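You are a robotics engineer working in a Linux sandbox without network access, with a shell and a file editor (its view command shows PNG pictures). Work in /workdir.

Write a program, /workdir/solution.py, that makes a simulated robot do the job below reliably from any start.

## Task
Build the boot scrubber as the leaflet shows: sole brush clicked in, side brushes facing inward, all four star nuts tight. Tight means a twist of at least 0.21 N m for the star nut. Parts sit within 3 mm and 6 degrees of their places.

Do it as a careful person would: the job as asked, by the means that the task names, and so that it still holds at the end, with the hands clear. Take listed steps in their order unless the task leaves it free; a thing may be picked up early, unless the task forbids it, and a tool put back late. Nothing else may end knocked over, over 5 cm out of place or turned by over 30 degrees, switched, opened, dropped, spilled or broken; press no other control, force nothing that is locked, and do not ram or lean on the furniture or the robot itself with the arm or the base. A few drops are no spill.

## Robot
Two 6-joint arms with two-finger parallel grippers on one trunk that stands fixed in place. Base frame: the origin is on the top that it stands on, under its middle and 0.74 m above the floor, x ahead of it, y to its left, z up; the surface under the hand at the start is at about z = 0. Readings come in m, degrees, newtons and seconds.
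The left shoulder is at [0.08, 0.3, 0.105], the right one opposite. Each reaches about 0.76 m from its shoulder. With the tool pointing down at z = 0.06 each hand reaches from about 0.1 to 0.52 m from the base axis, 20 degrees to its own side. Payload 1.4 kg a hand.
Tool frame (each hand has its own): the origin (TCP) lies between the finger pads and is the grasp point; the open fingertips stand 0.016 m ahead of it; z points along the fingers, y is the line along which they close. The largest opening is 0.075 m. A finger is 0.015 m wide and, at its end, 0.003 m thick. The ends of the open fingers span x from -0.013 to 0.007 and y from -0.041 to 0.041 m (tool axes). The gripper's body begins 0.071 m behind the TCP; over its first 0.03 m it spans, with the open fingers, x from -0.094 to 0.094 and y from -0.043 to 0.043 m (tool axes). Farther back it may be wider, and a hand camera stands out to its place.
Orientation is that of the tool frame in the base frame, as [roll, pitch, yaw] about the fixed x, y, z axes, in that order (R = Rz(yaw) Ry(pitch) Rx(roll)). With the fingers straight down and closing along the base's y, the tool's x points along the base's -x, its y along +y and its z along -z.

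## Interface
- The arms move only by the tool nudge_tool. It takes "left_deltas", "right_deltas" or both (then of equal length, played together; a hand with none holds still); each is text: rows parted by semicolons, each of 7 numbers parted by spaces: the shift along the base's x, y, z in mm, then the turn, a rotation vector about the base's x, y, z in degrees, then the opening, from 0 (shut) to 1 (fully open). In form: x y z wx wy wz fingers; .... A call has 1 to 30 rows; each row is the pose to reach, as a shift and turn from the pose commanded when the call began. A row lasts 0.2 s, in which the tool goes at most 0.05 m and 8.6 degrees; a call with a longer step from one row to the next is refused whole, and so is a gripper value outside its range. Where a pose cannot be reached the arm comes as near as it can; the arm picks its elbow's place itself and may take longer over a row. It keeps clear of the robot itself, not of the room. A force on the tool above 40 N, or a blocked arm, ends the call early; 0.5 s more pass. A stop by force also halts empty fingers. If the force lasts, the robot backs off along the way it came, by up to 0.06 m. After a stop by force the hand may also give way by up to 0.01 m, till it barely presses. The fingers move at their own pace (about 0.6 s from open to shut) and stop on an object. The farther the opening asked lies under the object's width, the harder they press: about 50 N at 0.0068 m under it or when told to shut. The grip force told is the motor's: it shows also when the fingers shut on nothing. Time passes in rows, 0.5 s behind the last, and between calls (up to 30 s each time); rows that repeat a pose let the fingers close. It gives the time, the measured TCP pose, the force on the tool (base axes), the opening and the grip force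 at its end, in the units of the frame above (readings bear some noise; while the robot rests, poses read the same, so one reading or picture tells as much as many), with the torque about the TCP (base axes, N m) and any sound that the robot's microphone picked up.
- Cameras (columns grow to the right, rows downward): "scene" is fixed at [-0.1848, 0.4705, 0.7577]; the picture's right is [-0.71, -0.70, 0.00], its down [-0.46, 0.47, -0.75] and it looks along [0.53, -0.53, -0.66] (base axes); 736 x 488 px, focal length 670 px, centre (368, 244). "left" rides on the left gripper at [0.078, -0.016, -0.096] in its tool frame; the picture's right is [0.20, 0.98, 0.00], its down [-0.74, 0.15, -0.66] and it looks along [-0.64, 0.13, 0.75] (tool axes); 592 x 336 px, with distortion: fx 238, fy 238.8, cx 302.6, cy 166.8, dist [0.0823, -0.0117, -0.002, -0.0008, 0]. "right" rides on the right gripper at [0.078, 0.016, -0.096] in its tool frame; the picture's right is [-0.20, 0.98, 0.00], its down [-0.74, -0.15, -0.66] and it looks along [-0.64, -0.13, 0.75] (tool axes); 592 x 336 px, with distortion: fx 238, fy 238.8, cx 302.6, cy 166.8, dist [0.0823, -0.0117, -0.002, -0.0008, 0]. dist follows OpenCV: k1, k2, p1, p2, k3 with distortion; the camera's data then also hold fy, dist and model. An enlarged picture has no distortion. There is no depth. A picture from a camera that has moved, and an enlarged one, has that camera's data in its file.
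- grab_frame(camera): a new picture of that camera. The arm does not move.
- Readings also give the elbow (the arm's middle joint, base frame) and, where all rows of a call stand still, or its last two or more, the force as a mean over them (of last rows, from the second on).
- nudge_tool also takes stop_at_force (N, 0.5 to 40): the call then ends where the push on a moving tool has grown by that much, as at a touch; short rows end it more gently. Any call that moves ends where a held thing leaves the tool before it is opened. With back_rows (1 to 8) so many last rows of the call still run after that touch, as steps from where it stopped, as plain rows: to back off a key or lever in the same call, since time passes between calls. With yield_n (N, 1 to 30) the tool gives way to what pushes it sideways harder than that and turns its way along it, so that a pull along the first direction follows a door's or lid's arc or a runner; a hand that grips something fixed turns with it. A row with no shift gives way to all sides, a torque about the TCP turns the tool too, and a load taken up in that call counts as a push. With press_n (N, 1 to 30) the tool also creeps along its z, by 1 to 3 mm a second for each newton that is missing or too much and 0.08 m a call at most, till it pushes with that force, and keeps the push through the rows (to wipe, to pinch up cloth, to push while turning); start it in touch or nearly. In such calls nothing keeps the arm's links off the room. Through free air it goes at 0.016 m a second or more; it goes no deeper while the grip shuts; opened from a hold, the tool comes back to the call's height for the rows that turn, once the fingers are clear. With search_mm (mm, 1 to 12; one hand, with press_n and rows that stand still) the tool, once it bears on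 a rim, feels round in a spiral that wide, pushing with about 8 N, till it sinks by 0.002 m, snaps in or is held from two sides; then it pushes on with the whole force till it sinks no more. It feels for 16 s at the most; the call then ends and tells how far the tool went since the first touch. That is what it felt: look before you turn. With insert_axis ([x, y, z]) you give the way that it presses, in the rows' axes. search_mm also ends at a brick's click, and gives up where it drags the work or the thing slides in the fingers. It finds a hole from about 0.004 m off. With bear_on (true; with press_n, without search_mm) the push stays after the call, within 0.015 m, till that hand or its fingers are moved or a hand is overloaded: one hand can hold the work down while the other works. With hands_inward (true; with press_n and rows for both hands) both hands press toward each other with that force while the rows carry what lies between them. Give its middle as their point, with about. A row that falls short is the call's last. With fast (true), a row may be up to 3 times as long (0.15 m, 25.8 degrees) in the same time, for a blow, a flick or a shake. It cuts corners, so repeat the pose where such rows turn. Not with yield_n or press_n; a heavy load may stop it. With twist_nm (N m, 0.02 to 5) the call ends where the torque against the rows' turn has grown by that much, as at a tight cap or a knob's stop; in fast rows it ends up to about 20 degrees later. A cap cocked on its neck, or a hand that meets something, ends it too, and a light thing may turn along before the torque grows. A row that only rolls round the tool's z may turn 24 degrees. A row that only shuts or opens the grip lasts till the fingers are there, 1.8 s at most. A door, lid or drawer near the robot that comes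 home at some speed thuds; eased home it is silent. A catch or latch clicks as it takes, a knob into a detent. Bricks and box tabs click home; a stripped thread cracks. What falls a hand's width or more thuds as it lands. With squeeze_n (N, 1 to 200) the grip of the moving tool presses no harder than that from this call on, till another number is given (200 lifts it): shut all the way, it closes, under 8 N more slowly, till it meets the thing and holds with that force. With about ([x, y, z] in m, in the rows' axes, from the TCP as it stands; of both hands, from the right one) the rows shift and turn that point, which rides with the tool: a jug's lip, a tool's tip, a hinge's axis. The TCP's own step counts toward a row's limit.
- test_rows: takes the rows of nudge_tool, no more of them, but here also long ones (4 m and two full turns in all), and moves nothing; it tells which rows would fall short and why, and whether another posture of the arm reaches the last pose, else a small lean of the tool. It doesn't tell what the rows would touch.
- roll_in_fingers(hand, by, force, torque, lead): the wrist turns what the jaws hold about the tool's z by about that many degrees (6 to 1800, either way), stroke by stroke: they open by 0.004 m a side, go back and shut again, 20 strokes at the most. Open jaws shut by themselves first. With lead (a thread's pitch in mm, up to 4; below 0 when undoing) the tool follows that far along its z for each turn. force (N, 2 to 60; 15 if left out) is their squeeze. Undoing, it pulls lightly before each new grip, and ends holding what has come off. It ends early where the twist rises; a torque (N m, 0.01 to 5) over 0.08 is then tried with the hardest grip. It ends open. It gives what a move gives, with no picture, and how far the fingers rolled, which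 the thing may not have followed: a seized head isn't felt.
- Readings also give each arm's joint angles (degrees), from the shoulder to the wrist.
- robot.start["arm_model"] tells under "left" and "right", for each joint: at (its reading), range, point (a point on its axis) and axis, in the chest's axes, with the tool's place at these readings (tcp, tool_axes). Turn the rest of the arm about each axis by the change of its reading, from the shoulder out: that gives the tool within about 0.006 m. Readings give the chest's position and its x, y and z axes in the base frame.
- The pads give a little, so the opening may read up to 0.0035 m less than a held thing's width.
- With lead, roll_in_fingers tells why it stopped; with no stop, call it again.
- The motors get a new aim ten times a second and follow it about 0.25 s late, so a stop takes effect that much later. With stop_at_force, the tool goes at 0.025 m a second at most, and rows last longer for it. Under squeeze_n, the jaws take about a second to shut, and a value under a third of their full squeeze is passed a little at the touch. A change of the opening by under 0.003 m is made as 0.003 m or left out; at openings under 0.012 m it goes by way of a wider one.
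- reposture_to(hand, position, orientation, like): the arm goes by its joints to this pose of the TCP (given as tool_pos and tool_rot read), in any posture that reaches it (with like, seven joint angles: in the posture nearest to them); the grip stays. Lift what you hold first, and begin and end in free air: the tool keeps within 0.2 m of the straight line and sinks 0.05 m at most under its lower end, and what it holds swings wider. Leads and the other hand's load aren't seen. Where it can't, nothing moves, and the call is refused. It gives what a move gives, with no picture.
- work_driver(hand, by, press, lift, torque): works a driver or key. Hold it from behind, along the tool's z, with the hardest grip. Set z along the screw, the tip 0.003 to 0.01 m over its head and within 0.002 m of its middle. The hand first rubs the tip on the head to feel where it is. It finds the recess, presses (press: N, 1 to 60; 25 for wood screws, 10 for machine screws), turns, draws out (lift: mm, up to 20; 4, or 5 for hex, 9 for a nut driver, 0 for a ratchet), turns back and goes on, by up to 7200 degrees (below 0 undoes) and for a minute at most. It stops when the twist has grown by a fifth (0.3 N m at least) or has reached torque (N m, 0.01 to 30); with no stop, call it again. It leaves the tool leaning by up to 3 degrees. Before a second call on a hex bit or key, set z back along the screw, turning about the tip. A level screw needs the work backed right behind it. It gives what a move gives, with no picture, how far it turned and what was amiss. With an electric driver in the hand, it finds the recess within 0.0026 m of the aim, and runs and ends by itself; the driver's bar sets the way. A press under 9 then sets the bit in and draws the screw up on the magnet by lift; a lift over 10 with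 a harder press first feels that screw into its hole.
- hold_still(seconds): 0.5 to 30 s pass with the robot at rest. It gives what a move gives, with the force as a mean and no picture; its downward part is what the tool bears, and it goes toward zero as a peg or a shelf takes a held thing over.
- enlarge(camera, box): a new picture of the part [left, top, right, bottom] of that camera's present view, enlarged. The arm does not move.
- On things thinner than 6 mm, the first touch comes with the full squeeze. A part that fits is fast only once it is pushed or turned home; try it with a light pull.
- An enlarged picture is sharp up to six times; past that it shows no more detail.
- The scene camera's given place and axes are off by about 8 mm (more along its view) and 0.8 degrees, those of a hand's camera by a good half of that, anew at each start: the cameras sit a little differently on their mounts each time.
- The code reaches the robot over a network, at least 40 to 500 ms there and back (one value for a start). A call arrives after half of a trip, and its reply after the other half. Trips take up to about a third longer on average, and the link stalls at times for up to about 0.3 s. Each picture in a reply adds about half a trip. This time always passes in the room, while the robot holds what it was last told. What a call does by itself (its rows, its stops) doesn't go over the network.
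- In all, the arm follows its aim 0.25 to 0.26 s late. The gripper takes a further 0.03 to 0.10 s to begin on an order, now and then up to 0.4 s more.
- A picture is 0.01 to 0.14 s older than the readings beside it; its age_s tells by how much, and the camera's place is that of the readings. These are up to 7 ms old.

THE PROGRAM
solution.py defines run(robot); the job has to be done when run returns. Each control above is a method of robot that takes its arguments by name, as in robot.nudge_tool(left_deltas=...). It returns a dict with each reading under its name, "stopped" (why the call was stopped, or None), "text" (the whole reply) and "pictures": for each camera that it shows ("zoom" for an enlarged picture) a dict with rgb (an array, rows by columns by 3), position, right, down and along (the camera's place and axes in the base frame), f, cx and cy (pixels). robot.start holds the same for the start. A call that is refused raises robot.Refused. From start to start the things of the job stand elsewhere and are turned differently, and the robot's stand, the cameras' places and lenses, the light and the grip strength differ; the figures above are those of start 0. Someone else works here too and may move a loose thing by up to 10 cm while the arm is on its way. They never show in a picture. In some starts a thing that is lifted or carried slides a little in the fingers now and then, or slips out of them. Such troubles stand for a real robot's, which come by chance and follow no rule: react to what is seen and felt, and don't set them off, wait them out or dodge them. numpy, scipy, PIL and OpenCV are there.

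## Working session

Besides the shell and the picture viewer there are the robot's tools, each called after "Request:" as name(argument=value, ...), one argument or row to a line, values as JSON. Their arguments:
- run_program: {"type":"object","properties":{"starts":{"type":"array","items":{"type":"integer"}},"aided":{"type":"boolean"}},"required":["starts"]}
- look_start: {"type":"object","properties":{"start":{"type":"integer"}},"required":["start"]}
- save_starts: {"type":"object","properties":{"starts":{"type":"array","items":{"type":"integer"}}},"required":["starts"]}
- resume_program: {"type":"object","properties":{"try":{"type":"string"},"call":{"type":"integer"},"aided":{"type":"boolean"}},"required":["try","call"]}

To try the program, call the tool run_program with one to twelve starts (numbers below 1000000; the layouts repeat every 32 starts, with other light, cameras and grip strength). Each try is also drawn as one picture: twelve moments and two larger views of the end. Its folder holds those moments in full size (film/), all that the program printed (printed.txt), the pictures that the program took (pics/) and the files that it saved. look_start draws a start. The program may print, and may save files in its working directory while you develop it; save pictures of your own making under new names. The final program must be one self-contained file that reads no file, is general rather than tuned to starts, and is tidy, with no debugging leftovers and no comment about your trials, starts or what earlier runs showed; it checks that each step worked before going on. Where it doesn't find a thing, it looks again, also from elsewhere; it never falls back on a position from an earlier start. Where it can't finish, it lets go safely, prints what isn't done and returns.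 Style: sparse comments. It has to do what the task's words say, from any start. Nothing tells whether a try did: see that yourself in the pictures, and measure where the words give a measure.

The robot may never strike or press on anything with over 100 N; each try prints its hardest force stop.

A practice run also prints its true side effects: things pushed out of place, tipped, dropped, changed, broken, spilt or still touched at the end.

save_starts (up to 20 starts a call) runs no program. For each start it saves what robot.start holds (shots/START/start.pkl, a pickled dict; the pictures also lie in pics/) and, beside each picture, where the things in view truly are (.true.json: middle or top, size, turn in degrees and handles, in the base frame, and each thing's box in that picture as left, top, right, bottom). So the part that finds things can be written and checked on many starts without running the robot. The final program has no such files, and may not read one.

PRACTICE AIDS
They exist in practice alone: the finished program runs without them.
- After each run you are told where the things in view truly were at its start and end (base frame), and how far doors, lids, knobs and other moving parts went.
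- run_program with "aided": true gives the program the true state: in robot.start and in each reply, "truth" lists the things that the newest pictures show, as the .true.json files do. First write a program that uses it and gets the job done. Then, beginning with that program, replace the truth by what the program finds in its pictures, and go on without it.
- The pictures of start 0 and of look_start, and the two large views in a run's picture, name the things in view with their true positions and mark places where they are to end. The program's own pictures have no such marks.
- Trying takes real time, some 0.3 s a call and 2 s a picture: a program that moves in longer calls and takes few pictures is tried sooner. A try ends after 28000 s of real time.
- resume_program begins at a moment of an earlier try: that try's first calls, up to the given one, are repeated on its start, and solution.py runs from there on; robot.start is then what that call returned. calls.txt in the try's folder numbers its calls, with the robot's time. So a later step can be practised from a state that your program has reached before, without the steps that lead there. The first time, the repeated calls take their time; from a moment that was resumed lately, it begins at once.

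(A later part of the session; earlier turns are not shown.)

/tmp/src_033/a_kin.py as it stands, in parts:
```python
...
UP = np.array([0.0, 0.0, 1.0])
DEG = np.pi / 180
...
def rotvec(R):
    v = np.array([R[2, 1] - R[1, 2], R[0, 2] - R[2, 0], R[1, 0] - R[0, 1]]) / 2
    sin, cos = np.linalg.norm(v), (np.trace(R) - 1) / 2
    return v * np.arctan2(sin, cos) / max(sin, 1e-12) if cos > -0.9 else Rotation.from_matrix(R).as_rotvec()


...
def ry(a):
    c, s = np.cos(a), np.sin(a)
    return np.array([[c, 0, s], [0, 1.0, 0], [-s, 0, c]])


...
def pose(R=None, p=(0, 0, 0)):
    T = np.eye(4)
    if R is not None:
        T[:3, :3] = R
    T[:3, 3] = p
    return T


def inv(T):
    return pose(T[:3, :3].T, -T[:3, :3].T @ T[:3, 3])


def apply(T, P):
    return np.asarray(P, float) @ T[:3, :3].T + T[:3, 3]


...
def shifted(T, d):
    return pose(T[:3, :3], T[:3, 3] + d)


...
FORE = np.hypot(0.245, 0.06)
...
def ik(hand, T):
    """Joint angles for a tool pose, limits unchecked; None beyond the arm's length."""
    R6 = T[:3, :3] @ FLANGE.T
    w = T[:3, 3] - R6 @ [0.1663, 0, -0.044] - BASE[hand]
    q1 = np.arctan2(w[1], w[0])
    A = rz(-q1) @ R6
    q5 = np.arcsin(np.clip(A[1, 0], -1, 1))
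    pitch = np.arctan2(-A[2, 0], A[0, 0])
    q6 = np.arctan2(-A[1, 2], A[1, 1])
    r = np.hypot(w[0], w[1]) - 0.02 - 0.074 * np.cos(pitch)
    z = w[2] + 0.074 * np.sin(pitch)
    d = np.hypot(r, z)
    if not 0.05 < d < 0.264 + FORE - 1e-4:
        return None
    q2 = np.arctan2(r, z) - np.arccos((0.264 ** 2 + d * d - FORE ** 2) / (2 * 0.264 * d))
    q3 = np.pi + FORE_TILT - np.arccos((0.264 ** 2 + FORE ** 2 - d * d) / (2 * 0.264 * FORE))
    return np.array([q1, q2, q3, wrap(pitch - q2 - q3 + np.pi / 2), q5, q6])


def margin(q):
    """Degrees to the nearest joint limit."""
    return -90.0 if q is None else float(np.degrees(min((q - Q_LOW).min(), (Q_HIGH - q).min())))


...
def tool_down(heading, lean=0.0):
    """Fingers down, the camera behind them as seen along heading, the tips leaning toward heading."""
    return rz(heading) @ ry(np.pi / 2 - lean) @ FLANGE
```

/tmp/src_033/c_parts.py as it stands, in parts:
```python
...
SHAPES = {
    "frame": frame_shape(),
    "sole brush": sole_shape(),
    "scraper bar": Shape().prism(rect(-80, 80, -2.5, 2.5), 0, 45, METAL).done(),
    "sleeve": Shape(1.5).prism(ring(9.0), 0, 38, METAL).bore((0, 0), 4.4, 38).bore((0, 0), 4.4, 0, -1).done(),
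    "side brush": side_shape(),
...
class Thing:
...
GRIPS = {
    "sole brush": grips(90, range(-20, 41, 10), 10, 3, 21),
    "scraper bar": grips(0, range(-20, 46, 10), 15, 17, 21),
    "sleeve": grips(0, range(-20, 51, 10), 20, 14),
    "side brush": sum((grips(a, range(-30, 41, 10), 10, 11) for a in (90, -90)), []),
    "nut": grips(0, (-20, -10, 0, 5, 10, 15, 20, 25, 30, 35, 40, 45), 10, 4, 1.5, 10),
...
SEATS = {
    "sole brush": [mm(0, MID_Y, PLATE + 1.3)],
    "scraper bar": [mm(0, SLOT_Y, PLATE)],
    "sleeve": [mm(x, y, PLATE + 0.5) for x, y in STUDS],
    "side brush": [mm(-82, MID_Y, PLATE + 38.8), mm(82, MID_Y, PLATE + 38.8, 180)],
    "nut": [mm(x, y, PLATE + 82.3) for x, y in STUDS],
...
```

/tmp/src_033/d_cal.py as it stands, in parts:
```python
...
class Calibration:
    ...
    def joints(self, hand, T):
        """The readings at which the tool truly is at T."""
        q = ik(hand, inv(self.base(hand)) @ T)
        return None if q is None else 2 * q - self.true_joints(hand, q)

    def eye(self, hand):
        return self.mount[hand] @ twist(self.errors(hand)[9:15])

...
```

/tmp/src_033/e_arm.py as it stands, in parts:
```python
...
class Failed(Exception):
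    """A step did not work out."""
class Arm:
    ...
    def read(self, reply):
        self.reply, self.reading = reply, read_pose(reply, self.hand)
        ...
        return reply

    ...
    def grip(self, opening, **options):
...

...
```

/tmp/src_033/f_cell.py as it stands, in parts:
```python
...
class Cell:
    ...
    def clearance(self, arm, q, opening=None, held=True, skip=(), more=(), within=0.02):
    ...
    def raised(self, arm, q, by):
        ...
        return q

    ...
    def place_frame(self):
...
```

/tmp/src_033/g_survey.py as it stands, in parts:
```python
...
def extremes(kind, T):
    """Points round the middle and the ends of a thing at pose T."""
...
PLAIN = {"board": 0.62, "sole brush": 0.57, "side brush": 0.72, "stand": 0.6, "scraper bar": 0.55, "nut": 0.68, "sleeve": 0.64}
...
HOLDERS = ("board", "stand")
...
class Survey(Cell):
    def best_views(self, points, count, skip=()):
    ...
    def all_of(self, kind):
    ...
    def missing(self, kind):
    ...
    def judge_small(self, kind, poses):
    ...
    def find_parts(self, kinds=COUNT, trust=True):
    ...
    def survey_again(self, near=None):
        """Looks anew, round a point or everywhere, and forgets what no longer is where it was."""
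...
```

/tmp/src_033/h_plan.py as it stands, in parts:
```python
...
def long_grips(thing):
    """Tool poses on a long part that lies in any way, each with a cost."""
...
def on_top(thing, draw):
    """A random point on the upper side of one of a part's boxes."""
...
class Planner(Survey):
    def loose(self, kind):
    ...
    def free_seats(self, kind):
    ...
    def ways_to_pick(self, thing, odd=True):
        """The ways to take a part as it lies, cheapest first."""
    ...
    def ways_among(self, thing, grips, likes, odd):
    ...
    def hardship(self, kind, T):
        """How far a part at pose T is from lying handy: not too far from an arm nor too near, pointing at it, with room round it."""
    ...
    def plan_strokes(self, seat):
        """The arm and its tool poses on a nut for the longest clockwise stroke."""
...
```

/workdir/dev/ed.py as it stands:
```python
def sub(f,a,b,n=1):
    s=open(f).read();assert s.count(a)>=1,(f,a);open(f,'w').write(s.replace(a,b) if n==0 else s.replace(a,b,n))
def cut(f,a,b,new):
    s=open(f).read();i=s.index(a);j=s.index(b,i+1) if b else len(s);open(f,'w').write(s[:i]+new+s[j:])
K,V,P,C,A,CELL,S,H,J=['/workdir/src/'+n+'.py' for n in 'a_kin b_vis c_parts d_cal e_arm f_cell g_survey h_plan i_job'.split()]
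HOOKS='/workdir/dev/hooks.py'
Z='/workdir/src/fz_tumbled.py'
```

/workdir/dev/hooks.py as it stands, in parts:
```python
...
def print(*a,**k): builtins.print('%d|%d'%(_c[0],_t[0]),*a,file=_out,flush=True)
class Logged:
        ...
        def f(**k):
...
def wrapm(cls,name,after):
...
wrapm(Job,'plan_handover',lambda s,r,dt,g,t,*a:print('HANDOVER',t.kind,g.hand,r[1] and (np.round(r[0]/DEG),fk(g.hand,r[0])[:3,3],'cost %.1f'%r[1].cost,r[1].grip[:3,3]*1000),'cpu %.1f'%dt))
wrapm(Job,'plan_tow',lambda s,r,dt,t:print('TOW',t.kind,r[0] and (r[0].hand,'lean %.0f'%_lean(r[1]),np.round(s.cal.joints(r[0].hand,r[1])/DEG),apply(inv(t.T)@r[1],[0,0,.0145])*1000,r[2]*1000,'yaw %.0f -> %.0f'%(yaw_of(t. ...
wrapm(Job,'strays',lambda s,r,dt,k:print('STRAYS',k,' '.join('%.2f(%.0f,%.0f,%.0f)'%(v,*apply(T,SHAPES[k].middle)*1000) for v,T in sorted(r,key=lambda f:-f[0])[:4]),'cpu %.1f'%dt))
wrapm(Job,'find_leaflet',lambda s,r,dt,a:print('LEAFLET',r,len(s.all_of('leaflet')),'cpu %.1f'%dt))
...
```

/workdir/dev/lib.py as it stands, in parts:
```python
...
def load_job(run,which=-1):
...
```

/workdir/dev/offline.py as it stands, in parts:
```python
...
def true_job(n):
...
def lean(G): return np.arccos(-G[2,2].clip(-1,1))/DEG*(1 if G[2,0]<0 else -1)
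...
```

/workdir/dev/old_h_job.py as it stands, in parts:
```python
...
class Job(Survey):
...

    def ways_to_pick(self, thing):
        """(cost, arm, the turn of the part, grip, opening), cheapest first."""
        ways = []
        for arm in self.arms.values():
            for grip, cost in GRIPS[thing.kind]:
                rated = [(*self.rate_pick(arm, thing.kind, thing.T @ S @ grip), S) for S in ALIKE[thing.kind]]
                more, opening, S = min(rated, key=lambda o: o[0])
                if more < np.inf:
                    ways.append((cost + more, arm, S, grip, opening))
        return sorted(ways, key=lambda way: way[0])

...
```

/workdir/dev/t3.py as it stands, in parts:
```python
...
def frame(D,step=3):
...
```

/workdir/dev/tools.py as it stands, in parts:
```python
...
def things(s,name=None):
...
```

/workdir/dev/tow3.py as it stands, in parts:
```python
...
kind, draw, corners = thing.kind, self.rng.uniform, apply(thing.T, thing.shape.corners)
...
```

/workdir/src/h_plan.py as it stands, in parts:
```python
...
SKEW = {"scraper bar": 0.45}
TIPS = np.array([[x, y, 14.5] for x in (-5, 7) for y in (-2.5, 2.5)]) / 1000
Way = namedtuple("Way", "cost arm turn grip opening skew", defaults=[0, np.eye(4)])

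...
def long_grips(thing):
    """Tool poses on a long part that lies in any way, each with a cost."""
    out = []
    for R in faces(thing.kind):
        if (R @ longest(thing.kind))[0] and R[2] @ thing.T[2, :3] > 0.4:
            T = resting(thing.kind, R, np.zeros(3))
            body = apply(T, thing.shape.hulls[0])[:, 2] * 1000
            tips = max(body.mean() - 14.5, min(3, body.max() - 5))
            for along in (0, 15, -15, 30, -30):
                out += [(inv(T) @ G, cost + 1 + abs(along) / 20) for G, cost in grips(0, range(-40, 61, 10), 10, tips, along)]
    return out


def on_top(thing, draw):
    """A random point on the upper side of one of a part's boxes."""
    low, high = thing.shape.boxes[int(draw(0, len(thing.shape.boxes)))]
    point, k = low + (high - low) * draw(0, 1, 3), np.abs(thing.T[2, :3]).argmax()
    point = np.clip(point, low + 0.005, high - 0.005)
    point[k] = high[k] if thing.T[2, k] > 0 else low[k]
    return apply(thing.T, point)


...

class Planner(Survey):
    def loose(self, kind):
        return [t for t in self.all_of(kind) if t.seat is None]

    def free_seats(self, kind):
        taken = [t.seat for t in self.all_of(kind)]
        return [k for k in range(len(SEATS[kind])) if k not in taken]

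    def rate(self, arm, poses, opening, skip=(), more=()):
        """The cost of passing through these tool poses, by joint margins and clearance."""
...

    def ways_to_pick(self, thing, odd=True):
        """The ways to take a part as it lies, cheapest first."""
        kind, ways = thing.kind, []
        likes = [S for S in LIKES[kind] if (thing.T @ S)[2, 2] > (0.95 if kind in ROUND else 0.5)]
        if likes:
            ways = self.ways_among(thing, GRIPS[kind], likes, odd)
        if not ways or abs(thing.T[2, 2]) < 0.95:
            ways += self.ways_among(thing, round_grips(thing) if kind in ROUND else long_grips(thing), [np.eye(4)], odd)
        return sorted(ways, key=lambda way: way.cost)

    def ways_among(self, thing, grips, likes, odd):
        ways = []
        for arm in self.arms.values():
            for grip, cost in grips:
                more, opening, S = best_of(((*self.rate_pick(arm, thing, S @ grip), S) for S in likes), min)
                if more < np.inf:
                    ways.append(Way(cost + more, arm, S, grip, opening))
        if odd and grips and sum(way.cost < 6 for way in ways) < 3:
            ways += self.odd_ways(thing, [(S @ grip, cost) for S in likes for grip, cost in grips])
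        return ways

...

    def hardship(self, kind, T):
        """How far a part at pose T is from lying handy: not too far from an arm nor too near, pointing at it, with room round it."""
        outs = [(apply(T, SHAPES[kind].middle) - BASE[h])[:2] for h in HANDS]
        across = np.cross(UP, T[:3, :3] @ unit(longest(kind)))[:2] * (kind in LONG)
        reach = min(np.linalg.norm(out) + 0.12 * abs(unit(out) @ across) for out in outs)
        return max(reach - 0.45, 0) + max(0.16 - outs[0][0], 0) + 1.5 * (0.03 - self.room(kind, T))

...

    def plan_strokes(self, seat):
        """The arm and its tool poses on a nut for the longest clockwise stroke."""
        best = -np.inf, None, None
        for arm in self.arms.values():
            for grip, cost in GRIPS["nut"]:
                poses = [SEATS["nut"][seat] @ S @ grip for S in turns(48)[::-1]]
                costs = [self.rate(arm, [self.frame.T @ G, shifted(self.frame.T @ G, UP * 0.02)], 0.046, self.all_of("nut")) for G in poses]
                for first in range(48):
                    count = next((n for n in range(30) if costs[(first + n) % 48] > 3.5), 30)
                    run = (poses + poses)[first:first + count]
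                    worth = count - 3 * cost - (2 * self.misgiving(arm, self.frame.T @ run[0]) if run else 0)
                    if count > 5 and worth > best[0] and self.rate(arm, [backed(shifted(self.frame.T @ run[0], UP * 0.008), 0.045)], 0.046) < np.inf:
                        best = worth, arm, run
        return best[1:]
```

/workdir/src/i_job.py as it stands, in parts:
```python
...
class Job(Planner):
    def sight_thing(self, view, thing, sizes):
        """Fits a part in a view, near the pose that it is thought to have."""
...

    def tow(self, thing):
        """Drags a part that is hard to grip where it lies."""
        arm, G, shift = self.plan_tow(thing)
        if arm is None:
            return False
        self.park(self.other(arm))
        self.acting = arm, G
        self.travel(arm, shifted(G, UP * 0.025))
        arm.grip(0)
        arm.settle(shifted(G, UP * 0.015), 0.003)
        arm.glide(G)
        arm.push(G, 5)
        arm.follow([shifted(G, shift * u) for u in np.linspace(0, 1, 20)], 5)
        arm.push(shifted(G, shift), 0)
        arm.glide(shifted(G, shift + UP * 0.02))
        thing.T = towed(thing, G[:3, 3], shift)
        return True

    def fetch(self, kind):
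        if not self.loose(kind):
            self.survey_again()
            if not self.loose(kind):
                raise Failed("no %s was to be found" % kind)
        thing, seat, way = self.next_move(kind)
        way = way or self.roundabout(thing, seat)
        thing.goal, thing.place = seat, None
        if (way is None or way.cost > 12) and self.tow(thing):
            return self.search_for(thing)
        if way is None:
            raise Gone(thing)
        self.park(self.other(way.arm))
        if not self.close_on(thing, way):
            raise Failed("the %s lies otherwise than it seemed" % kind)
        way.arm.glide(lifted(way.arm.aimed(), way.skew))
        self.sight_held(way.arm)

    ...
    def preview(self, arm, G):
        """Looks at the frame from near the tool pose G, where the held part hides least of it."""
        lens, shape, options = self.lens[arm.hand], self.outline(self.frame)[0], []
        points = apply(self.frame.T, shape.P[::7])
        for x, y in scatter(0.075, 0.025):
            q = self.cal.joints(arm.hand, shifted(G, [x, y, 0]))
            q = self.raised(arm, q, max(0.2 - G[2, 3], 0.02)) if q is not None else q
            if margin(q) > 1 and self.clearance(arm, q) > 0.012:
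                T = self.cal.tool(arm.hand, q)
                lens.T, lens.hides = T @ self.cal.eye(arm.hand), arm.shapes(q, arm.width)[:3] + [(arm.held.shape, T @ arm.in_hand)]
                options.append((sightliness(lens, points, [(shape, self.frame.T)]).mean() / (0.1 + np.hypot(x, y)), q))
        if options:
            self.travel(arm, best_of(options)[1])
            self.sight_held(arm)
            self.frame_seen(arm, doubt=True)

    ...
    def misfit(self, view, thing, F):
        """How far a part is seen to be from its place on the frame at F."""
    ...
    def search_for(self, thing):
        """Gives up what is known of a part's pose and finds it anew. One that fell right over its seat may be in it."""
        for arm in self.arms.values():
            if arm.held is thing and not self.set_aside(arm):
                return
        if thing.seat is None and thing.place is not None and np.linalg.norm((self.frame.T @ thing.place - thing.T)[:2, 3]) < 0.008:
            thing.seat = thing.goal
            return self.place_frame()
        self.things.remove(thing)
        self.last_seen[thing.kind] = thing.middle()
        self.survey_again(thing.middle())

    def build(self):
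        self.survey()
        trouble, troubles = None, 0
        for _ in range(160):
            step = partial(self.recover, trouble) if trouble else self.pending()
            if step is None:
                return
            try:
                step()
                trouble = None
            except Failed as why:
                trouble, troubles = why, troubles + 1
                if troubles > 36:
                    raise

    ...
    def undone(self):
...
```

View /workdir/runs/033_start190/film.png

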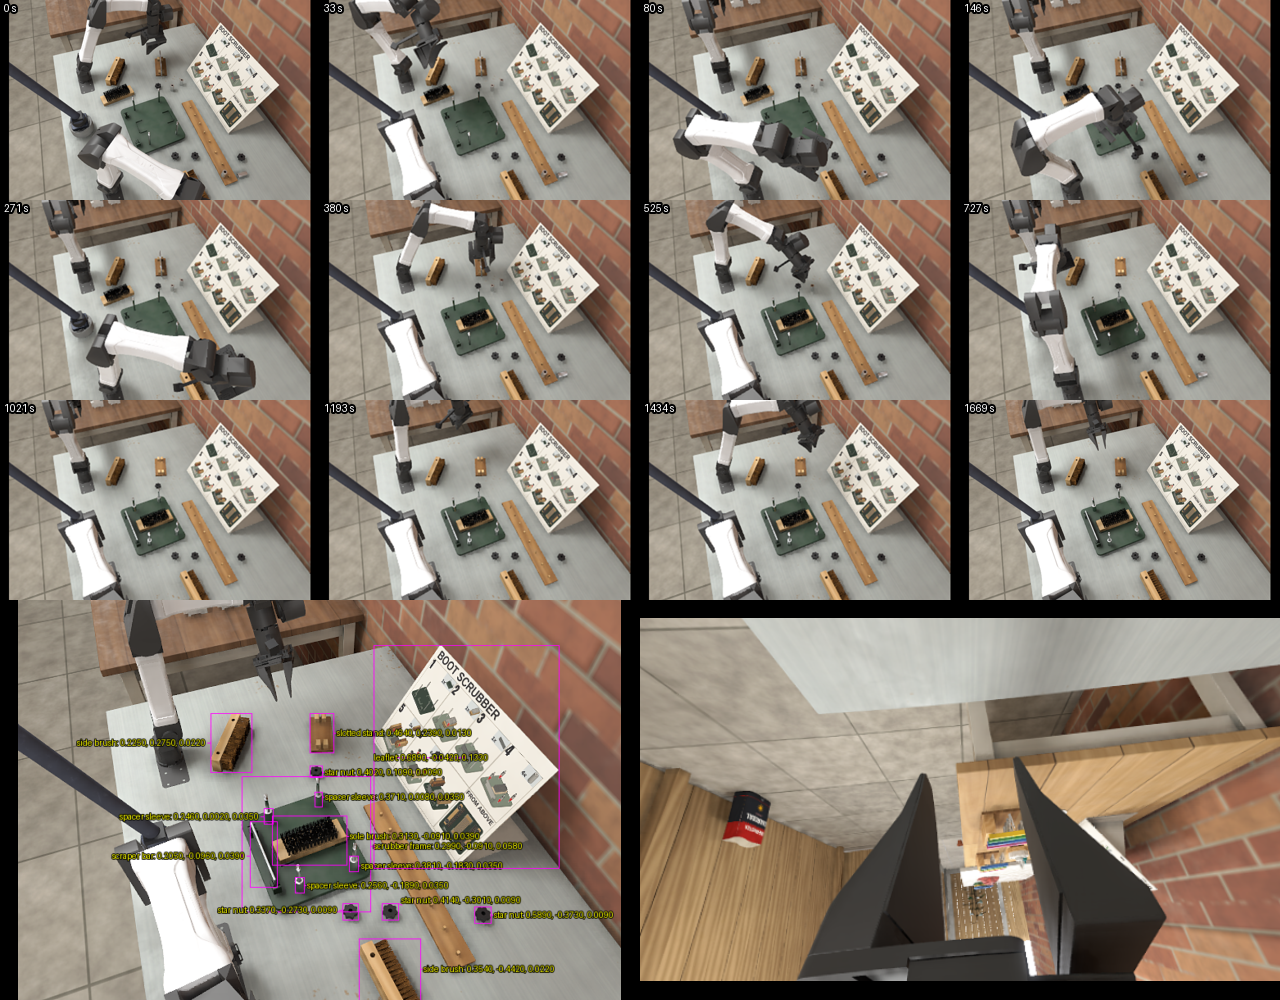

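```bash
cd /workdir && grep -n "Q_LOW\|FORE" src/a_kin.py | head; grep -n "ik(" src/*.py; grep -n "is not None else q\|q is None\|q is not None" src/*.py; sed -n '/def true_joints/,/def camera/p' src/d_cal.py; grep -n "def survey_again" -A45 src/g_survey.py
```

```text
107:Q_LOW = np.radians([-148, -88, 22, -88, -88, -118])
110:FORE = np.hypot(0.245, 0.06)
111:FORE_TILT = np.arctan2(0.06, 0.245)
146:    if not 0.05 < d < 0.264 + FORE - 1e-4:
148:    q2 = np.arctan2(r, z) - np.arccos((0.264 ** 2 + d * d - FORE ** 2) / (2 * 0.264 * d))
149:    q3 = np.pi + FORE_TILT - np.arccos((0.264 ** 2 + FORE ** 2 - d * d) / (2 * 0.264 * FORE))
155:    return -90.0 if q is None else float(np.degrees(min((q - Q_LOW).min(), (Q_HIGH - q).min())))
src/a_kin.py:134:def ik(hand, T):
src/d_cal.py:95:        q = ik(hand, inv(self.base(hand)) @ T)
src/e_arm.py:28:        self.q = ik(self.hand, self.reading)
src/e_arm.py:48:        return self.q + PLAY * np.tanh((ik(self.hand, self.sent) - self.lean_into(self.aim) - self.q) / 0.004)
src/e_arm.py:128:                self.play([self.aim] * 3, ik(self.hand, self.sent) - self.lean_into(self.aim) - self.q)
src/e_arm.py:141:            self.sent = fk(self.hand, ik(self.hand, self.sent) + trust * (self.q - q))
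src/f_cell.py:58:        q = ik(arm.hand, pose(tool_down(heading, (0.3 + 2 * (height - 0.15) + max(radius - 0.35, 0) * 1.5)), p))
src/a_kin.py:155:    return -90.0 if q is None else float(np.degrees(min((q - Q_LOW).min(), (Q_HIGH - q).min())))
src/d_cal.py:96:        return None if q is None else 2 * q - self.true_joints(hand, q)
src/i_job.py:186:            q = self.raised(arm, q, max(0.2 - G[2, 3], 0.02)) if q is not None else q
    def true_joints(self, hand, q):
        p = self.errors(hand)
        return q + p[:6] + np.r_[0, p[15:17] * levers(q), 0, 0, 0]

    def base(self, hand):
        p = self.errors(hand)
        R = rx(p[17]) @ ry(p[18])
        return pose(R, BASE[hand] - R @ BASE[hand] + p[6:9])

    def chain(self, hand, q):
        """The true tool pose, joint points and joint axes at these readings."""
        B, (T, points, axes) = self.base(hand), chain(hand, self.true_joints(hand, q))
        return B @ T, apply(B, points), axes @ B[:3, :3].T

    def tool(self, hand, q):
        return self.base(hand) @ fk(hand, self.true_joints(hand, q))

    def joints(self, hand, T):
        """The readings at which the tool truly is at T."""
        q = ik(hand, inv(self.base(hand)) @ T)
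        return None if q is None else 2 * q - self.true_joints(hand, q)

    def eye(self, hand):
        return self.mount[hand] @ twist(self.errors(hand)[9:15])

    def camera(self, name, q=None):
483:    def survey_again(self, near=None):
484-        """Looks anew, round a point or everywhere, and forgets what no longer is where it was."""
485-        for arm in self.arms.values():
486-            self.park(arm)
487-        self.views = []
488-        self.overview()
489-        for arm in self.arms.values():
490-            self.cover(arm, 6 if near is None else 4, near)
491-        absent = [t for t in self.standing() if t.kind in COUNT and t.seat is None and self.is_absent(t)]
492-        self.things = [t for t in self.things if t not in absent]
493-        self.find_parts(HOLDERS, trust=False)
494-        self.things += [t for t in absent if t.kind in HOLDERS and self.missing(t.kind)]
495-        self.find_parts(trust=False)
496-
497-    def is_absent(self, thing):
498-        views = self.best_views(extremes(thing.kind, thing.T), 3, [thing])
499-        support = self.judge(thing.kind, [thing.T], views, [0.004] * 3 + [0.03] * 3, [0.006, 0.003, 0.002, 0.001], [thing])[0]
500-        return len(views) == 3 and support < 0.35
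```

```bash
cd /workdir && cat > /tmp/e.py <<'EOF'
exec(open('/workdir/dev/ed.py').read())
sub(K,'''    """Joint angles for a tool pose, limits unchecked; None beyond the arm's length."""''','''    """Joint angles for a tool pose, limits unchecked; beyond its length the arm is straight."""''')
sub(K,'''    d = np.hypot(r, z)
    if not 0.05 < d < 0.264 + FORE - 1e-4:
        return None
''','''    d = min(max(np.hypot(r, z), 0.05), 0.264 + FORE - 1e-6)
''')
sub(K,'''    return -90.0 if q is None else float(''','''    return float(''')
sub(C,'''        return None if q is None else 2 * q''','''        return 2 * q''')
sub(J,'''            q = self.cal.joints(arm.hand, shifted(G, [x, y, 0]))
            q = self.raised(arm, q, max(0.2 - G[2, 3], 0.02)) if q is not None else q
''','''            q = self.raised(arm, self.cal.joints(arm.hand, shifted(G, [x, y, 0])), max(0.2 - G[2, 3], 0.02))
''')
EOF
python3 /tmp/e.py; grep -n "Q_HIGH =" src/a_kin.py; cat > dev/l4.py <<'EOF'
exec(open('/workdir/dev/offline.py').read())
job=true_job(4);thing=job.all_of('sole brush')[0];arm=job.arms['left'];draw=job.rng.uniform
for nobar in (0,1):
  if nobar: job.things.remove(job.all_of('scraper bar')[0])
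  found=[]
  for k in range(150000):
    y,z,le,ya,ro=draw(10,78),draw(3,44),draw(15,75),draw(-40,40),draw(-15,15)
    if z>17 and y>57: continue
    R=ry(ro*DEG)@tool_down((-90+ya)*DEG,le*DEG)
    G=thing.T@pose(R,np.array([0,y,z])/1000-R[:,2]*0.008)
    q=job.cal.joints('left',G)
    if margin(q)<1.5: continue
    c=job.clearance(arm,q,.075,False,within=.012)
    if c>0.001:
        c2=job.clearance(arm,q,.075,False,skip=[thing],within=.03)
        found.append((c,c2,margin(q),y,z,le,ya,ro))
  found=np.array(sorted(found,key=lambda f:-min(f[1]*1000,f[2])));print(nobar,len(found))
  if len(found): print(found[:25]*[1000,1000,1,1,1,1,1,1]); print('wood',(found[found[:,4]<16]*[1000,1000,1,1,1,1,1,1])[:10])
EOF
OMP_NUM_THREADS=1 python3 dev/l4.py
```

```text
108:Q_HIGH = np.radians([148, 118, 175, 88, 88, 118])
0 0
1 0
```

```bash
cd /workdir; sed -n '/def close_looks/,/def survey(/p' src/g_survey.py | head -150; ls runs/033_start190/*.pkl | sort -t_ -k3 -n | tail -22 | tr '\n' ' '
```

```text
    def close_looks(self, point, size, skip=()):
        """Enlarged pictures of a spot, from the sides that show it best."""
        options, views, solids = [], [], self.solids(skip)
        for arm in self.arms.values():
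            lens, heading = self.lens[arm.hand], bearing(arm.hand, point)
            for q, lens.T in self.viewpoints(arm, 40, (heading - 0.8, heading + 0.8)):
                lens.hides = arm.shapes(q, arm.width)[:3]
                options.append((sightliness(lens, around(point, size / 2), solids, 2000).mean(), unit(lens.T[:3, 3] - point), arm, q))
        while options and len(views) < 3:
            worth, side, arm, q = options.pop(int(np.argmax([option[0] for option in options])))
            if worth < 0.003:
                break
            self.park(self.other(arm))
            if self.visit(arm, q):
                views.append(self.look(arm.hand, around(point, size)))
                options = [(w * min(np.linalg.norm(s - side), 0.7), s, *rest) for w, s, *rest in options]
        return views

    def find_frame(self, view):
        plan, weight = plan_view([view], PLATE / 1000, greenness)
        places = rectangles(np.where(weight > 0.01, plan, 0.3), (0.122, 0.114), 1, 0.3)
        if not places:
            return False
        if view.name == "scene":
            view = self.look("scene", around(places[0][:3, 3], 0.17))
        spread = [0.02, 0.02, 0.012, 0.02, 0.02, 0.1] if view.name == "scene" else [0.03, 0.03, 0.03, 0.06, 0.06, 0.15]
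        fits = [Fit([view], self.outline(self.frame)[0], places[0] @ S, spread, NARROWING) for S in turns(4)]
        second, best = sorted(fits, key=lambda fit: fit.support)[-2:]
        if best.support < max(0.4, second.support + 0.08):
            return False
        self.move_frame(view, best)
        return True

    def move_frame(self, view, fit):
        self.cal.loosen(0.05, fit.T)
        self.cal.add(view.name, view.q, inv(view.T) @ fit.T, fit.info)
        self.place_frame()

    def frame_stays(self):
        """Whether the scene camera shows the frame about where it was."""
        self.cal.loosen(0.003)
        return self.sight_frame(self.look("scene", around(self.frame.T[:3, 3], 0.2)), 0.4) is not None

    def follow_frame(self):
        """Finds the frame again after it has been moved."""
        if self.frame_stays():
            return
        view, shape = self.look("scene", around(self.frame.T[:3, 3], 0.26)), self.outline(self.frame)[0]
        args = [view], shape, self.frame.T, [0.2, 0.2, 0.001, 0.003, 0.003, 1]
        starts = [[*at, 0, 0, 0, yaw] for at in scatter(0.11, 0.03) for yaw in np.arange(-2, 3) * 0.25]
        rough = sorted((Fit(*args, [0.02, 0.012, 0.006], start=x) for x in starts), key=lambda fit: fit.support)
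        fit = best_fit([fit.x for fit in rough[-12:]], *args, NARROWING[1:])
        self.move_frame(view, fit) if fit.support > 0.45 else self.locate_frame()

    def locate_frame(self):
        if self.find_frame(self.look("scene")):
            return
        for heading in (0.8, 0.3, 1.1, -0.1):
            for arm in self.arms.values():
                self.park(self.other(arm))
                if self.visit(arm, self.hub(arm, -arm.side * heading, 0, 0.24, 0.2)):
                    if self.find_frame(self.views[-1]) or self.find_frame(self.look("scene")):
                        return
        raise Failed("the frame isn't to be seen")

    def overview(self):
        """Keeps enlarged pictures of the scene camera's whole view."""
        self.views = [view for view in self.views if view.name != "scene"]
        for row in range(3):
            for column in range(3):
                box = (np.array([column, row, column, row]) * 0.3 + [0, 0, 0.4, 0.4]) * np.tile(self.lens["scene"].size, 2)
                self.lens["scene"].T = self.cal.camera("scene")[0]
                uv = self.lens["scene"].project(level(0, 10)[self.in_reach(level(0, 10)) > 0.2])
                if ((uv > box[:2]) & (uv < box[2:])).all(1).sum() > 25:
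                    self.views.append(self.look("scene", box=box))

    def in_reach(self, P):
        """How likely it is that a part lies at these points."""
        r = np.min([np.linalg.norm(P[..., :2] - BASE[h][:2], axis=-1) for h in HANDS], 0)
        return ramp(r, 0.82, 0.55) * ramp(r, 0.08, 0.12) * ramp(np.abs(P[..., 1]), 0.78, 0.55) * ramp(P[..., 0], 0, 0.12)

    def cover(self, arm, count, near=None):
        """Looks where the pictures so far show the least."""
        P, lens, solids = level(0.015, 8).reshape(-1, 3), self.lens[arm.hand], self.solids()
        wanted = self.in_reach(P) if near is None else np.exp(-((P - near)[:, :2] ** 2).sum(1) / 0.14 ** 2)
        enough = wanted.sum() * 0.002
        for t in self.standing():
            Q = apply(inv(t.T), P)
            wanted *= (np.maximum(t.shape.low - Q, Q - t.shape.high)[:, :2].max(1) > 0) | (t.kind == "board")
        wanted *= np.exp(-sum(sightliness(view, P, solids) for view in self.views))
        options = []
        for q, lens.T in self.viewpoints(arm, 80, sorted(np.array([-1.4, 1.2]) * arm.side)):
            lens.hides = arm.shapes(q, arm.width)[:3]
            options.append((q, sightliness(lens, P)))
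        for _ in range(min(count, len(options))):
            q, seen = options.pop(int(np.argmax([seen @ wanted / (3 + np.abs(q - arm.aim).max()) for q, seen in options])))
            if seen @ wanted > enough and self.visit(arm, q):
                wanted *= np.exp(-(seen + sightliness(self.views[-1], P, solids)) / 2)
        self.park(arm)

    def find_parts(self, kinds=COUNT, trust=True):
        for kind in kinds:
            if self.missing(kind):
                self.find(kind, trust)

    def survey(self):
runs/033_start190/state_136.pkl runs/033_start190/state_147.pkl runs/033_start190/state_158.pkl runs/033_start190/state_173.pkl runs/033_start190/state_188.pkl runs/033_start190/state_215.pkl runs/033_start190/state_228.pkl runs/033_start190/state_243.pkl runs/033_start190/state_256.pkl runs/033_start190/state_269.pkl runs/033_start190/state_333.pkl runs/033_start190/state_347.pkl runs/033_start190/state_362.pkl runs/033_start190/state_429.pkl runs/033_start190/state_432.pkl runs/033_start190/state_492.pkl runs/033_start190/state_493.pkl runs/033_start190/state_562.pkl runs/033_start190/state_563.pkl runs/033_start190/state_633.pkl runs/033_start190/state_634.pkl runs/033_start190/state_702.pkl 
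```

```bash
cd /workdir && sed -n '/def best_views/,/def close_looks/p' src/g_survey.py; sed -n '/def survey(/,/def survey_again/p' src/g_survey.py
```

```text
    def best_views(self, points, count, skip=()):
        solids = self.solids(skip)
        worth = [sightliness(view, points, solids, 1500).mean() for view in self.views]
        views = [self.views[k] for k in np.argsort(worth)[::-1] if worth[k] > 0.01]
        scene = [view for view in views if view.name == "scene"]
        return [view for view in views if view not in scene[1:]][:count]

    def judge(self, kind, poses, views, sizes, reaches, skip=()):
        """The pose that the views bear out best, after fitting, as (support, pose)."""
        shape, hides, best = SHAPES[kind], self.solids(skip), (0.0, poses[0])
        for T in poses:
            fits = []
            for view in views:
                fits.append(Fit([view], shape, T, spread_about(T, shape.middle, sizes), reaches, hides))
                if len(fits) == 2 and np.mean([fit.support for fit in fits]) < best[0] - 0.15:
                    break
            support = np.array([fit.support for fit in fits])
            if fits and np.sort(support)[len(fits) // 4:].mean() > best[0]:
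                weights = [fit.support ** 4 * np.linalg.inv(fit.cov + np.eye(6) * 0.001 ** 2) for fit in fits]
                x = np.linalg.solve(sum(weights), sum(W @ fit.x for W, fit in zip(weights, fits)))
                best = np.sort(support)[len(fits) // 4:].mean(), T @ twist(x)
        return best

    def all_of(self, kind):
        return [t for t in self.things if t.kind == kind]

    def missing(self, kind):
        return COUNT[kind] - len(self.all_of(kind))

    def bearers(self):
        """The things on which a small part can lie."""
        return [t for t in self.standing() if t.kind in ("frame", *HOLDERS) or "brush" in t.kind and t.seat is not None]

    def ground(self, P):
        """The height at which a small part would lie under these points."""
        z = np.zeros(P.shape[:-1])
        for t in self.bearers():
            Q = apply(inv(t.T), P)[..., :2]
            for box in t.shape.boxes[np.ptp(t.shape.boxes, axis=1)[:, :2].min(1) > 0.022]:
                z = np.maximum(z, apply(t.T, box)[:, 2].max() * ((Q > box[0, :2] + 0.002) & (Q < box[1, :2] - 0.002)).all(-1))
        return z

    def under(self, point):
        return np.r_[point[:2], self.ground(np.r_[point[:2], 0])]

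    def vacant(self, grow, bearers=()):
        """Where on the grid something not yet known can be."""
        P = level(0)
        free = ramp(self.in_reach(P), 0, 0.1)
        for t in set(self.standing()) - set(bearers):
            free *= ~footprint(t, P, grow)
        mounts = (np.abs(np.abs(GRID) - [0.06, 0.3]) < [0.048, 0.11]).all(2)
        return free * ~mounts * (np.linalg.norm(GRID, axis=2) > 0.055 + grow)

    def judge_large(self, kind, poses, views=None):
        models = [kind] + ["stand and bar"] * (kind == "stand" and self.missing("scraper bar"))
        args = poses, views or self.best_views(extremes(kind, poses[0]), 5), [0.012, 0.012, 0.002, 0.01, 0.01, 0.06]
        return best_of(self.judge(model, *args, [0.015, 0.01, 0.006, 0.003, 0.002, 0.001]) for model in models)

    def large_candidates(self, kind):
        feature, z, half = LARGE[kind]
        plan, weight = plan_view(self.views, z, feature, self.solids())
        places = rectangles(plan ** 2 * ramp(weight, 0, 0.2) * self.vacant(0), half, 12)
        if kind != "side brush":
            return [self.judge_large(kind, [T]) for T in places]
        return [self.judge_large(kind, [T @ mm(x, 0, 0, turn) for x in (-10, 10) for turn in (0, 180)]) for T in places]

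    def taken(self, kind, T):
        """Whether a known thing is where a part at pose T would be."""
        shape = SHAPES[kind]
        core = np.r_[apply(T, shape.middle), min(0.005, (shape.high - shape.middle).min() - 0.0035)]
        return any(t.shape.gap(t.T, core[None]) < 0 for t in self.standing() if t.kind != "board")

    def adopt(self, kind, found, need):
        for support, T in sorted(found, key=lambda f: -f[0]):
            if support > need and self.missing(kind) and not self.taken(kind, T):
                self.things.append(Thing(kind, levelled(kind, T)))
                self.searches[kind], self.examined[kind] = 0, []

    def tie_views(self):
        """Refines the calibration all over the table, with the large things as landmarks."""
        marks = {t: self.cal.new_landmark(t.T) for t in self.things if t.kind in LARGE}
        shown = [(sightliness(view, apply(t.T, t.shape.corners[::2]) + UP * 0.002, self.solids([t])).mean(), view, t)
                 for view in self.views for t in marks]
        for worth, view, thing in sorted(shown, key=lambda s: -s[0]):
            if worth > 0.15:
                self.place_view(view)
                self.sight_landmark(view, thing, marks[thing], 0.55)
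        for thing, mark in [(self.frame, 0), *marks.items()]:
            thing.T = self.cal.place(mark)
        for view in self.views:
            self.place_view(view)
        self.cal.settle()

    def find_leaflet(self, anyhow):
        """The leaflet stands behind the board, before the wall. If it isn't seen, all that room is kept clear of."""
        for board in self.all_of("board"):
            B = board.T @ pose(rz(np.pi * (board.T[:3, 1] @ board.T[:3, 3] < 0)))
            views = self.best_views(around(apply(B, [-0.14, 0.095, 0.02]), 0.012), 6)
            for turn in (0, 7, -7):
                support, T = self.judge("leaflet", [B @ mm(-x, 95, 0, turn) for x in range(-20, 300, 35)], views,
                                        [0.02, 0.02, 0.002, 0.01, 0.01, 0.06], [0.03, 0.02, 0.012, 0.008, 0.004, 0.003])
                if support > 0.45:
                    T = best_fit(np.outer(np.arange(-0.15, 0.16, 0.015), np.eye(6)[0]), self.views, SHAPES["leaflet's sides"], T,
                                 [0.2, 0.004, 0.002, 0.01, 0.005, 0.02], [0.012, 0.006, 0.003], self.solids()).T
                    back = apply(inv(B) @ T, SHAPES["leaflet"].corners)[:, 1].max()
                    self.things += [Thing("leaflet", T), Thing("wall", B @ pose(None, [0, back, 0]))]
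                    return True
            self.things += [Thing("wall", B @ mm(0, 55, 0))] * anyhow
            return anyhow

    def spots(self, z, feature):
        """Where a small part may be, by a picture feature at this height over the ground."""
        bearers = [t for t in self.bearers() if feature is not darkness or t.kind != "sole brush"]
        plan, weight = plan_view(self.views, z + self.ground(level(0)), feature, self.solids())
        plan *= weight / (weight + 0.3) * self.vacant(0.008, bearers)
        plan = cv2.GaussianBlur(plan, (0, 0), 2) - cv2.GaussianBlur(plan, (0, 0), 9)
        return [self.under(GRID[at]) for at in peaks(plan, 12, 0.02, 0.07)]

    def judge_small(self, kind, poses):
        views = self.best_views(extremes(kind, poses[0]), 4)
        return self.judge(kind, poses, views, [0.007, 0.007, 0.002, 0.04, 0.04, 0.25], [0.009, 0.006, 0.003, 0.002, 0.001])

    def at_rest(self, kind, T):
        """How well a pose suits a part that lies on what is known, neither in it nor afloat, from 0 to 1."""
        gap = min(apply(T, SHAPES[kind].corners)[:, 2].min(), self.room(kind, T))
        printed = any(t.shape.gap(t.T, placed(T, BALLS[kind])) < 0.008 for t in self.all_of("leaflet"))
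        return ramp(gap, -0.012, -0.003) * ramp(gap, 0.03, 0.005) * (not printed)

    def judge_freely(self, kind, T, views):
        """Judges a part's rough pose, and that pose rolled onto its other sides."""
        shape, hides = SHAPES[kind], self.solids()
        rolls = [rot(unit(longest(kind)) * k * np.pi / 2) for k in range(4 if "brush" in kind else 1)]
        poses = [T @ pose(R, shape.middle - R @ shape.middle) for R in rolls]
        fits = [Fit(views, shape, T, spread_about(T, shape.middle, [0.006] * 3 + [0.15] * 3), NARROWING[2:-1], hides) for T in poses]
        poses = [fit.T for fit in sorted(fits, key=lambda fit: fit.support)[-2:]]
        support, T = self.judge(kind, poses, views, [0.002] * 3 + [0.015] * 3, NARROWING[4:])
        return support * self.at_rest(kind, T), T

    def tumbled(self, kind, near, spread, close=()):
        """The likely poses of a part that may lie any way up near a point."""
        def best(points, count):
            return [masked(view, self.standing(), points.mean(0)) for view in [*close, *self.best_views(points, count - len(close))]]

        poses = rummage(kind, near, spread, best(around(near, spread + 0.01), 6), self.rng)
        return [self.judge_freely(kind, T, best(extremes(kind, T), 5)) for T in poses]

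    def strays(self, kind):
        """The likely poses of a lost long part, each time farther round the place where it was last."""
        self.searches[kind] = min(self.searches[kind] + 1, 4)
        places = self.last_seen.get(kind, self.frame.middle())[:2] + scatter(0.1 * self.searches[kind], 0.16)
        return [found for xy in places for found in self.tumbled(kind, np.r_[xy, 0.02], 0.08)]

    def candidates(self, kind):
        """The likely poses of a kind of thing, each with its support in the pictures so far."""
        if kind in LARGE:
            return self.large_candidates(kind)
        if kind == "scraper bar":
            return [self.judge_large(kind, [stand.T @ mm(0, 0, 8.5)]) for stand in self.all_of("stand")]
        spots = self.spots(0.011, darkness) if kind == "nut" else self.spots(0.037, boredness)
        return [self.judge_small(kind, rests(kind, at, [0])) for at in spots]

    def lying_sleeves(self):
        ground = self.ground(level(0))
        plan, weight = plan_view(self.views, 0.009 + ground, partial(sheen, raised=ground > 0), self.solids())
        plan *= weight / (weight + 0.3) * np.where(ground > 0, self.vacant(0.004, self.bearers()), self.vacant(0.01))
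        plan = cv2.morphologyEx(cv2.GaussianBlur(plan, (0, 0), 0.8), cv2.MORPH_OPEN, np.ones((4, 4)))
        spots = peaks(cv2.GaussianBlur(plan, (0, 0), 2) - 2 * cv2.GaussianBlur(plan, (0, 0), 12), 9, 0.03, 0.05)
        return [best_of(self.tumbled("sleeve", np.r_[GRID[at], ground[at] + 0.009], 0.008)) for at in spots]

    def examine(self, kind, T):
        """Has a close look at a doubtful find; gives its support and pose."""
        shape = SHAPES[kind]
        middle = apply(T, shape.middle)
        views = self.close_looks(middle, np.linalg.norm(shape.high - shape.middle) + 0.018)
        if kind in ROUND:
            args = views, [0.007, 0.007, 0.004, 0.15, 0.15, 0.25], [0.009, 0.006, 0.003, 0.002, 0.001]
            return self.judge(kind, [self.judge(kind, [T] + rests(kind, self.under(middle), TILTS[kind]), *args)[1]], *args)
        shifts = np.outer((0, -0.12, 0.12, -0.24, 0.24), longest(kind))
        turned = [np.eye(4)] + [mm(x, 0, 0, 180) for x in (0, -28) if kind == "side brush"]
        support, T = self.judge_large(kind, [T @ pose(None, d) @ S for S in turned for d in shifts], views)
        if kind not in LONG or support > PLAIN[kind]:
            return support, T
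        return best_of([(support, T), *self.tumbled(kind, middle, 0.02, views)])

    def find(self, kind, trust=True):
        """Takes what is plain to see, then examines the other likely places."""
        found = self.candidates(kind)
        self.adopt(kind, found, PLAIN[kind] if trust else 1)
        if self.missing(kind):
            found += self.lying_sleeves() if kind == "sleeve" else self.strays(kind) if kind in LONG else []
        found = [(support, T) for support, T in found if support > 0.3 and not self.taken(kind, T)]
        found.sort(key=lambda f: sum(0.08 for T in self.examined[kind] if apart(T, f[1])[0] < 0.04) - f[0])
        for _, T in found[:self.missing(kind) + 2]:
            if self.missing(kind) and not self.taken(kind, T):
                self.examined[kind].append(T)
                self.adopt(kind, [self.examine(kind, T)], PLAIN[kind] - 0.15)

    def close_looks(self, point, size, skip=()):
    def survey(self):
        """Calibrates the arms and finds everything; they stay drawn in till the wall is known."""
        for arm in self.arms.values():
            arm.sweep([self.hub(arm, arm.q[0], 0, 0.24, 0.22)])
            self.park(arm)
            self.sight_fingers(arm)
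        self.locate_frame()
        for attempt in range(4):
            for arm in self.arms.values():
                self.calibrate(arm, 3)
                self.cover(arm, 3)
            self.sight_frame(self.look("scene", around(self.frame.T[:3, 3], 0.17)))
            self.overview()
            self.things = []
            self.find("board")
            if self.find_leaflet(attempt > 1):
                break
        else:
            raise Failed("the peg board isn't to be seen")
        self.leash = 1.0
        for arm in self.arms.values():
            self.calibrate(arm, 4)
            self.cover(arm, 4)
        self.find_parts(LARGE)
        self.tie_views()
        self.find_parts(["scraper bar", *ROUND])
        for _ in range(2):
            if any(map(self.missing, COUNT)):
                for arm in self.arms.values():
                    self.cover(arm, 4)
                self.find_parts()

    def survey_again(self, near=None):
```

```bash
cd /workdir && grep -n "^PLAIN" src/g_survey.py; cat > dev/seat.py <<'EOF'
exec(open('/workdir/dev/offline.py').read())
job=load_job('033_start190',333)
job.things=[t for t in job.things if not(t.kind=='sleeve' and t.seat is not None)]
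for kind in ('sleeve','nut'):
  for k in range(4):
    T=job.frame.T@SEATS[kind][k]
    s,R=job.judge_small(kind,[T]);print(kind,k,round(s,2),(apply(R,SHAPES[kind].middle)-apply(T,SHAPES[kind].middle))*1000)
    th=Thing(kind,T);th.place=SEATS[kind][k]
    print('   ',[(round(job.sight_thing(v,th,[0.002, 0.002, 0.006, 0.02, 0.02,.02]).support,2),round(job.misfit(v,th,job.frame.T)*1000,1)) for v in job.best_views(extremes(kind,T),4)])
EOF
OMP_NUM_THREADS=1 python3 dev/seat.py
```

```text
140:PLAIN = {"board": 0.62, "sole brush": 0.57, "side brush": 0.72, "stand": 0.6, "scraper bar": 0.55, "nut": 0.68, "sleeve": 0.64}
sleeve 0 0.77 [-0.8   0.33 -0.39]
    [(0.75, np.float64(0.4)), (0.76, np.float64(2.6)), (0.8, np.float64(1.3)), (0.79, np.float64(0.9))]
sleeve 1 0.76 [ 0.22  0.49 -0.43]
    [(0.69, np.float64(0.6)), (0.77, np.float64(0.6)), (0.76, np.float64(2.8)), (0.69, np.float64(2.4))]
sleeve 2 0.35 [2.31 1.05 0.76]
    [(0.25, inf), (0.41, np.float64(5.0)), (0.32, inf), (0.31, inf)]
sleeve 3 0.74 [ 0.26  0.14 -0.31]
    [(0.75, np.float64(0.6)), (0.71, np.float64(1.4)), (0.7, np.float64(0.9)), (0.73, np.float64(0.2))]
nut 0 0.15 [-1.19 -2.44 -1.69]
    [(0.1, inf), (0.12, inf), (0.08, inf), (0.16, inf)]
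nut 1 0.16 [-0.21  0.67  0.58]
    [(0.26, inf), (0.1, inf), (0.14, inf), (0.16, inf)]
nut 2 0.13 [-0.22  1.37 -0.29]
    [(0.09, inf), (0.04, inf), (0.08, inf), (0.22, inf)]
nut 3 0.16 [1.07 0.32 0.11]
    [(0.13, inf), (0.16, inf), (0.18, inf), (0.17, inf)]
```

```bash
cd /workdir && cat > /tmp/e.py <<'EOF'
exec(open('/workdir/dev/ed.py').read())
# tow out
cut(H,'def on_top(thing, draw):','class Planner(Survey):','')
cut(H,'    def hardship(self, kind, T):','    def plan_strokes(self, seat):','')
sub(H,'''TIPS = np.array([[x, y, 14.5] for x in (-5, 7) for y in (-2.5, 2.5)]) / 1000
''','')
sub(H,'''    def ways_to_pick(self, thing, odd=True):''','''    def ways_to_pick(self, thing):''')
sub(H,'''self.ways_among(thing, GRIPS[kind], likes, odd)''','''self.ways_among(thing, GRIPS[kind], likes)''')
sub(H,'''long_grips(thing), [np.eye(4)], odd)''','''long_grips(thing), [np.eye(4)])''')
sub(H,'''    def ways_among(self, thing, grips, likes, odd):''','''    def ways_among(self, thing, grips, likes):''')
sub(H,'''        if odd and grips and sum(way.cost''','''        if grips and sum(way.cost''')
cut(J,'    def tow(self, thing):','    def fetch(self, kind):','')
sub(J,'''        if (way is None or way.cost > 12) and self.tow(thing):
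            return self.search_for(thing)
''','')
cut(HOOKS,"wrapm(Job,'plan_tow'","wrapm(Job,'strays'","wrapm(Job,'find_seated',lambda s,r,dt:print('SEATED',[(t.kind,t.seat) for t in s.things if t.seat is not None and not t.checked]))\n")
sub(H,'''            for along in (0, 15, -15, 30, -30):
                out += [(inv(T) @ G, cost + 1 + abs(along) / 20) for''','''            for along in (0, 15, -15, 30, -30, 45, -45, 58, -58):
                out += [(inv(T) @ G, cost + 1 + abs(along) / 20 + max(abs(along) - 30, 0) / 4) for''')
# seats
sub(H,'''    def free_seats(self, kind):
        taken = [t.seat for t in self.all_of(kind)]
        return [k for k in range(len(SEATS[kind])) if k not in taken]

''','')
sub(S,'''    def bearers(self):''','''    def free_seats(self, kind):
        taken = [t.seat for t in self.all_of(kind)]
        return [k for k in range(len(SEATS[kind])) if k not in taken]

    def bearers(self):''')
sub(S,'''    def survey(self):''','''    def find_seated(self):
        """A small part that is missing may be on a stud."""
        for kind, lifts in (("sleeve", [0]), ("nut", [0, 0.004, 0.008])):
            for seat in self.free_seats(kind) if self.missing(kind) else ():
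                place, middle = SEATS[kind][seat], SHAPES[kind].middle
                support, T = self.judge_small(kind, [self.frame.T @ shifted(place, UP * lift) for lift in lifts])
                off = apply(inv(self.frame.T @ place) @ T, middle) - middle
                if support > PLAIN[kind] - 0.1 and np.hypot(*off[:2]) < 0.004 and self.missing(kind):
                    thing = Thing(kind, T)
                    thing.seat, thing.place = seat, shifted(place, UP * np.clip(off[2], 0, lifts[-1]))
                    self.things.append(thing)
        self.place_frame()

    def survey(self):''')
sub(S,'''        self.find_parts(HOLDERS, trust=False)
''','''        self.find_seated()
        self.find_parts(HOLDERS, trust=False)
''')
sub(J,'''[:2, 3]) < 0.008:''','''[:2, 3]) < 0.03:''')
sub(J,'''        trouble, troubles = None, 0
''','''        trouble, setbacks = None, defaultdict(int)
''')
sub(J,'''                trouble, troubles = why, troubles + 1
                if troubles > 36:
''','''                trouble, stage = why, tuple(self.undone())
                setbacks[stage] += 1
                if setbacks[stage] > 12:
''')
sub(J,'''            self.survey_again()
            if not self.loose(kind):
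                raise Failed("no %s was to be found" % kind)
''','''            self.survey_again()
            if self.missing(kind) == len(self.free_seats(kind)) > 0:
                raise Failed("no %s was to be found" % kind)
            return
''')
EOF
python3 /tmp/e.py; cat > dev/tow2.py <<'EOF'
exec(open('/workdir/dev/offline.py').read())
job=load_job('031_start190',345);thing=job.all_of('scraper bar')[0]
t=time.process_time();ways=job.ways_to_pick(thing);print(len(ways),time.process_time()-t)
for w in ways[:8]: print(w.cost,w.arm.hand,w.grip[:3,3]*1000,lean(thing.T@w.grip),np.linalg.norm(rotvec(w.skew[:3,:3]))/DEG,w.opening)
job=load_job('033_start190',333);print(job.free_seats('sleeve'));job.find_seated();print([(t.kind,t.seat,t.checked) for t in job.things if t.seat is not None],job.undone())
EOF
OMP_NUM_THREADS=1 python3 dev/tow2.py
```

```text
0 1.394971686
[2, 3]
[('sole brush', 0, True), ('scraper bar', 0, True), ('sleeve', 0, True), ('sleeve', 1, True), ('sleeve', 3, False)] ['1 sleeve not in place', '2 side brush not in place', '4 nut not in place', "the sole brush isn't clicked in", '4 nut not tight']
```

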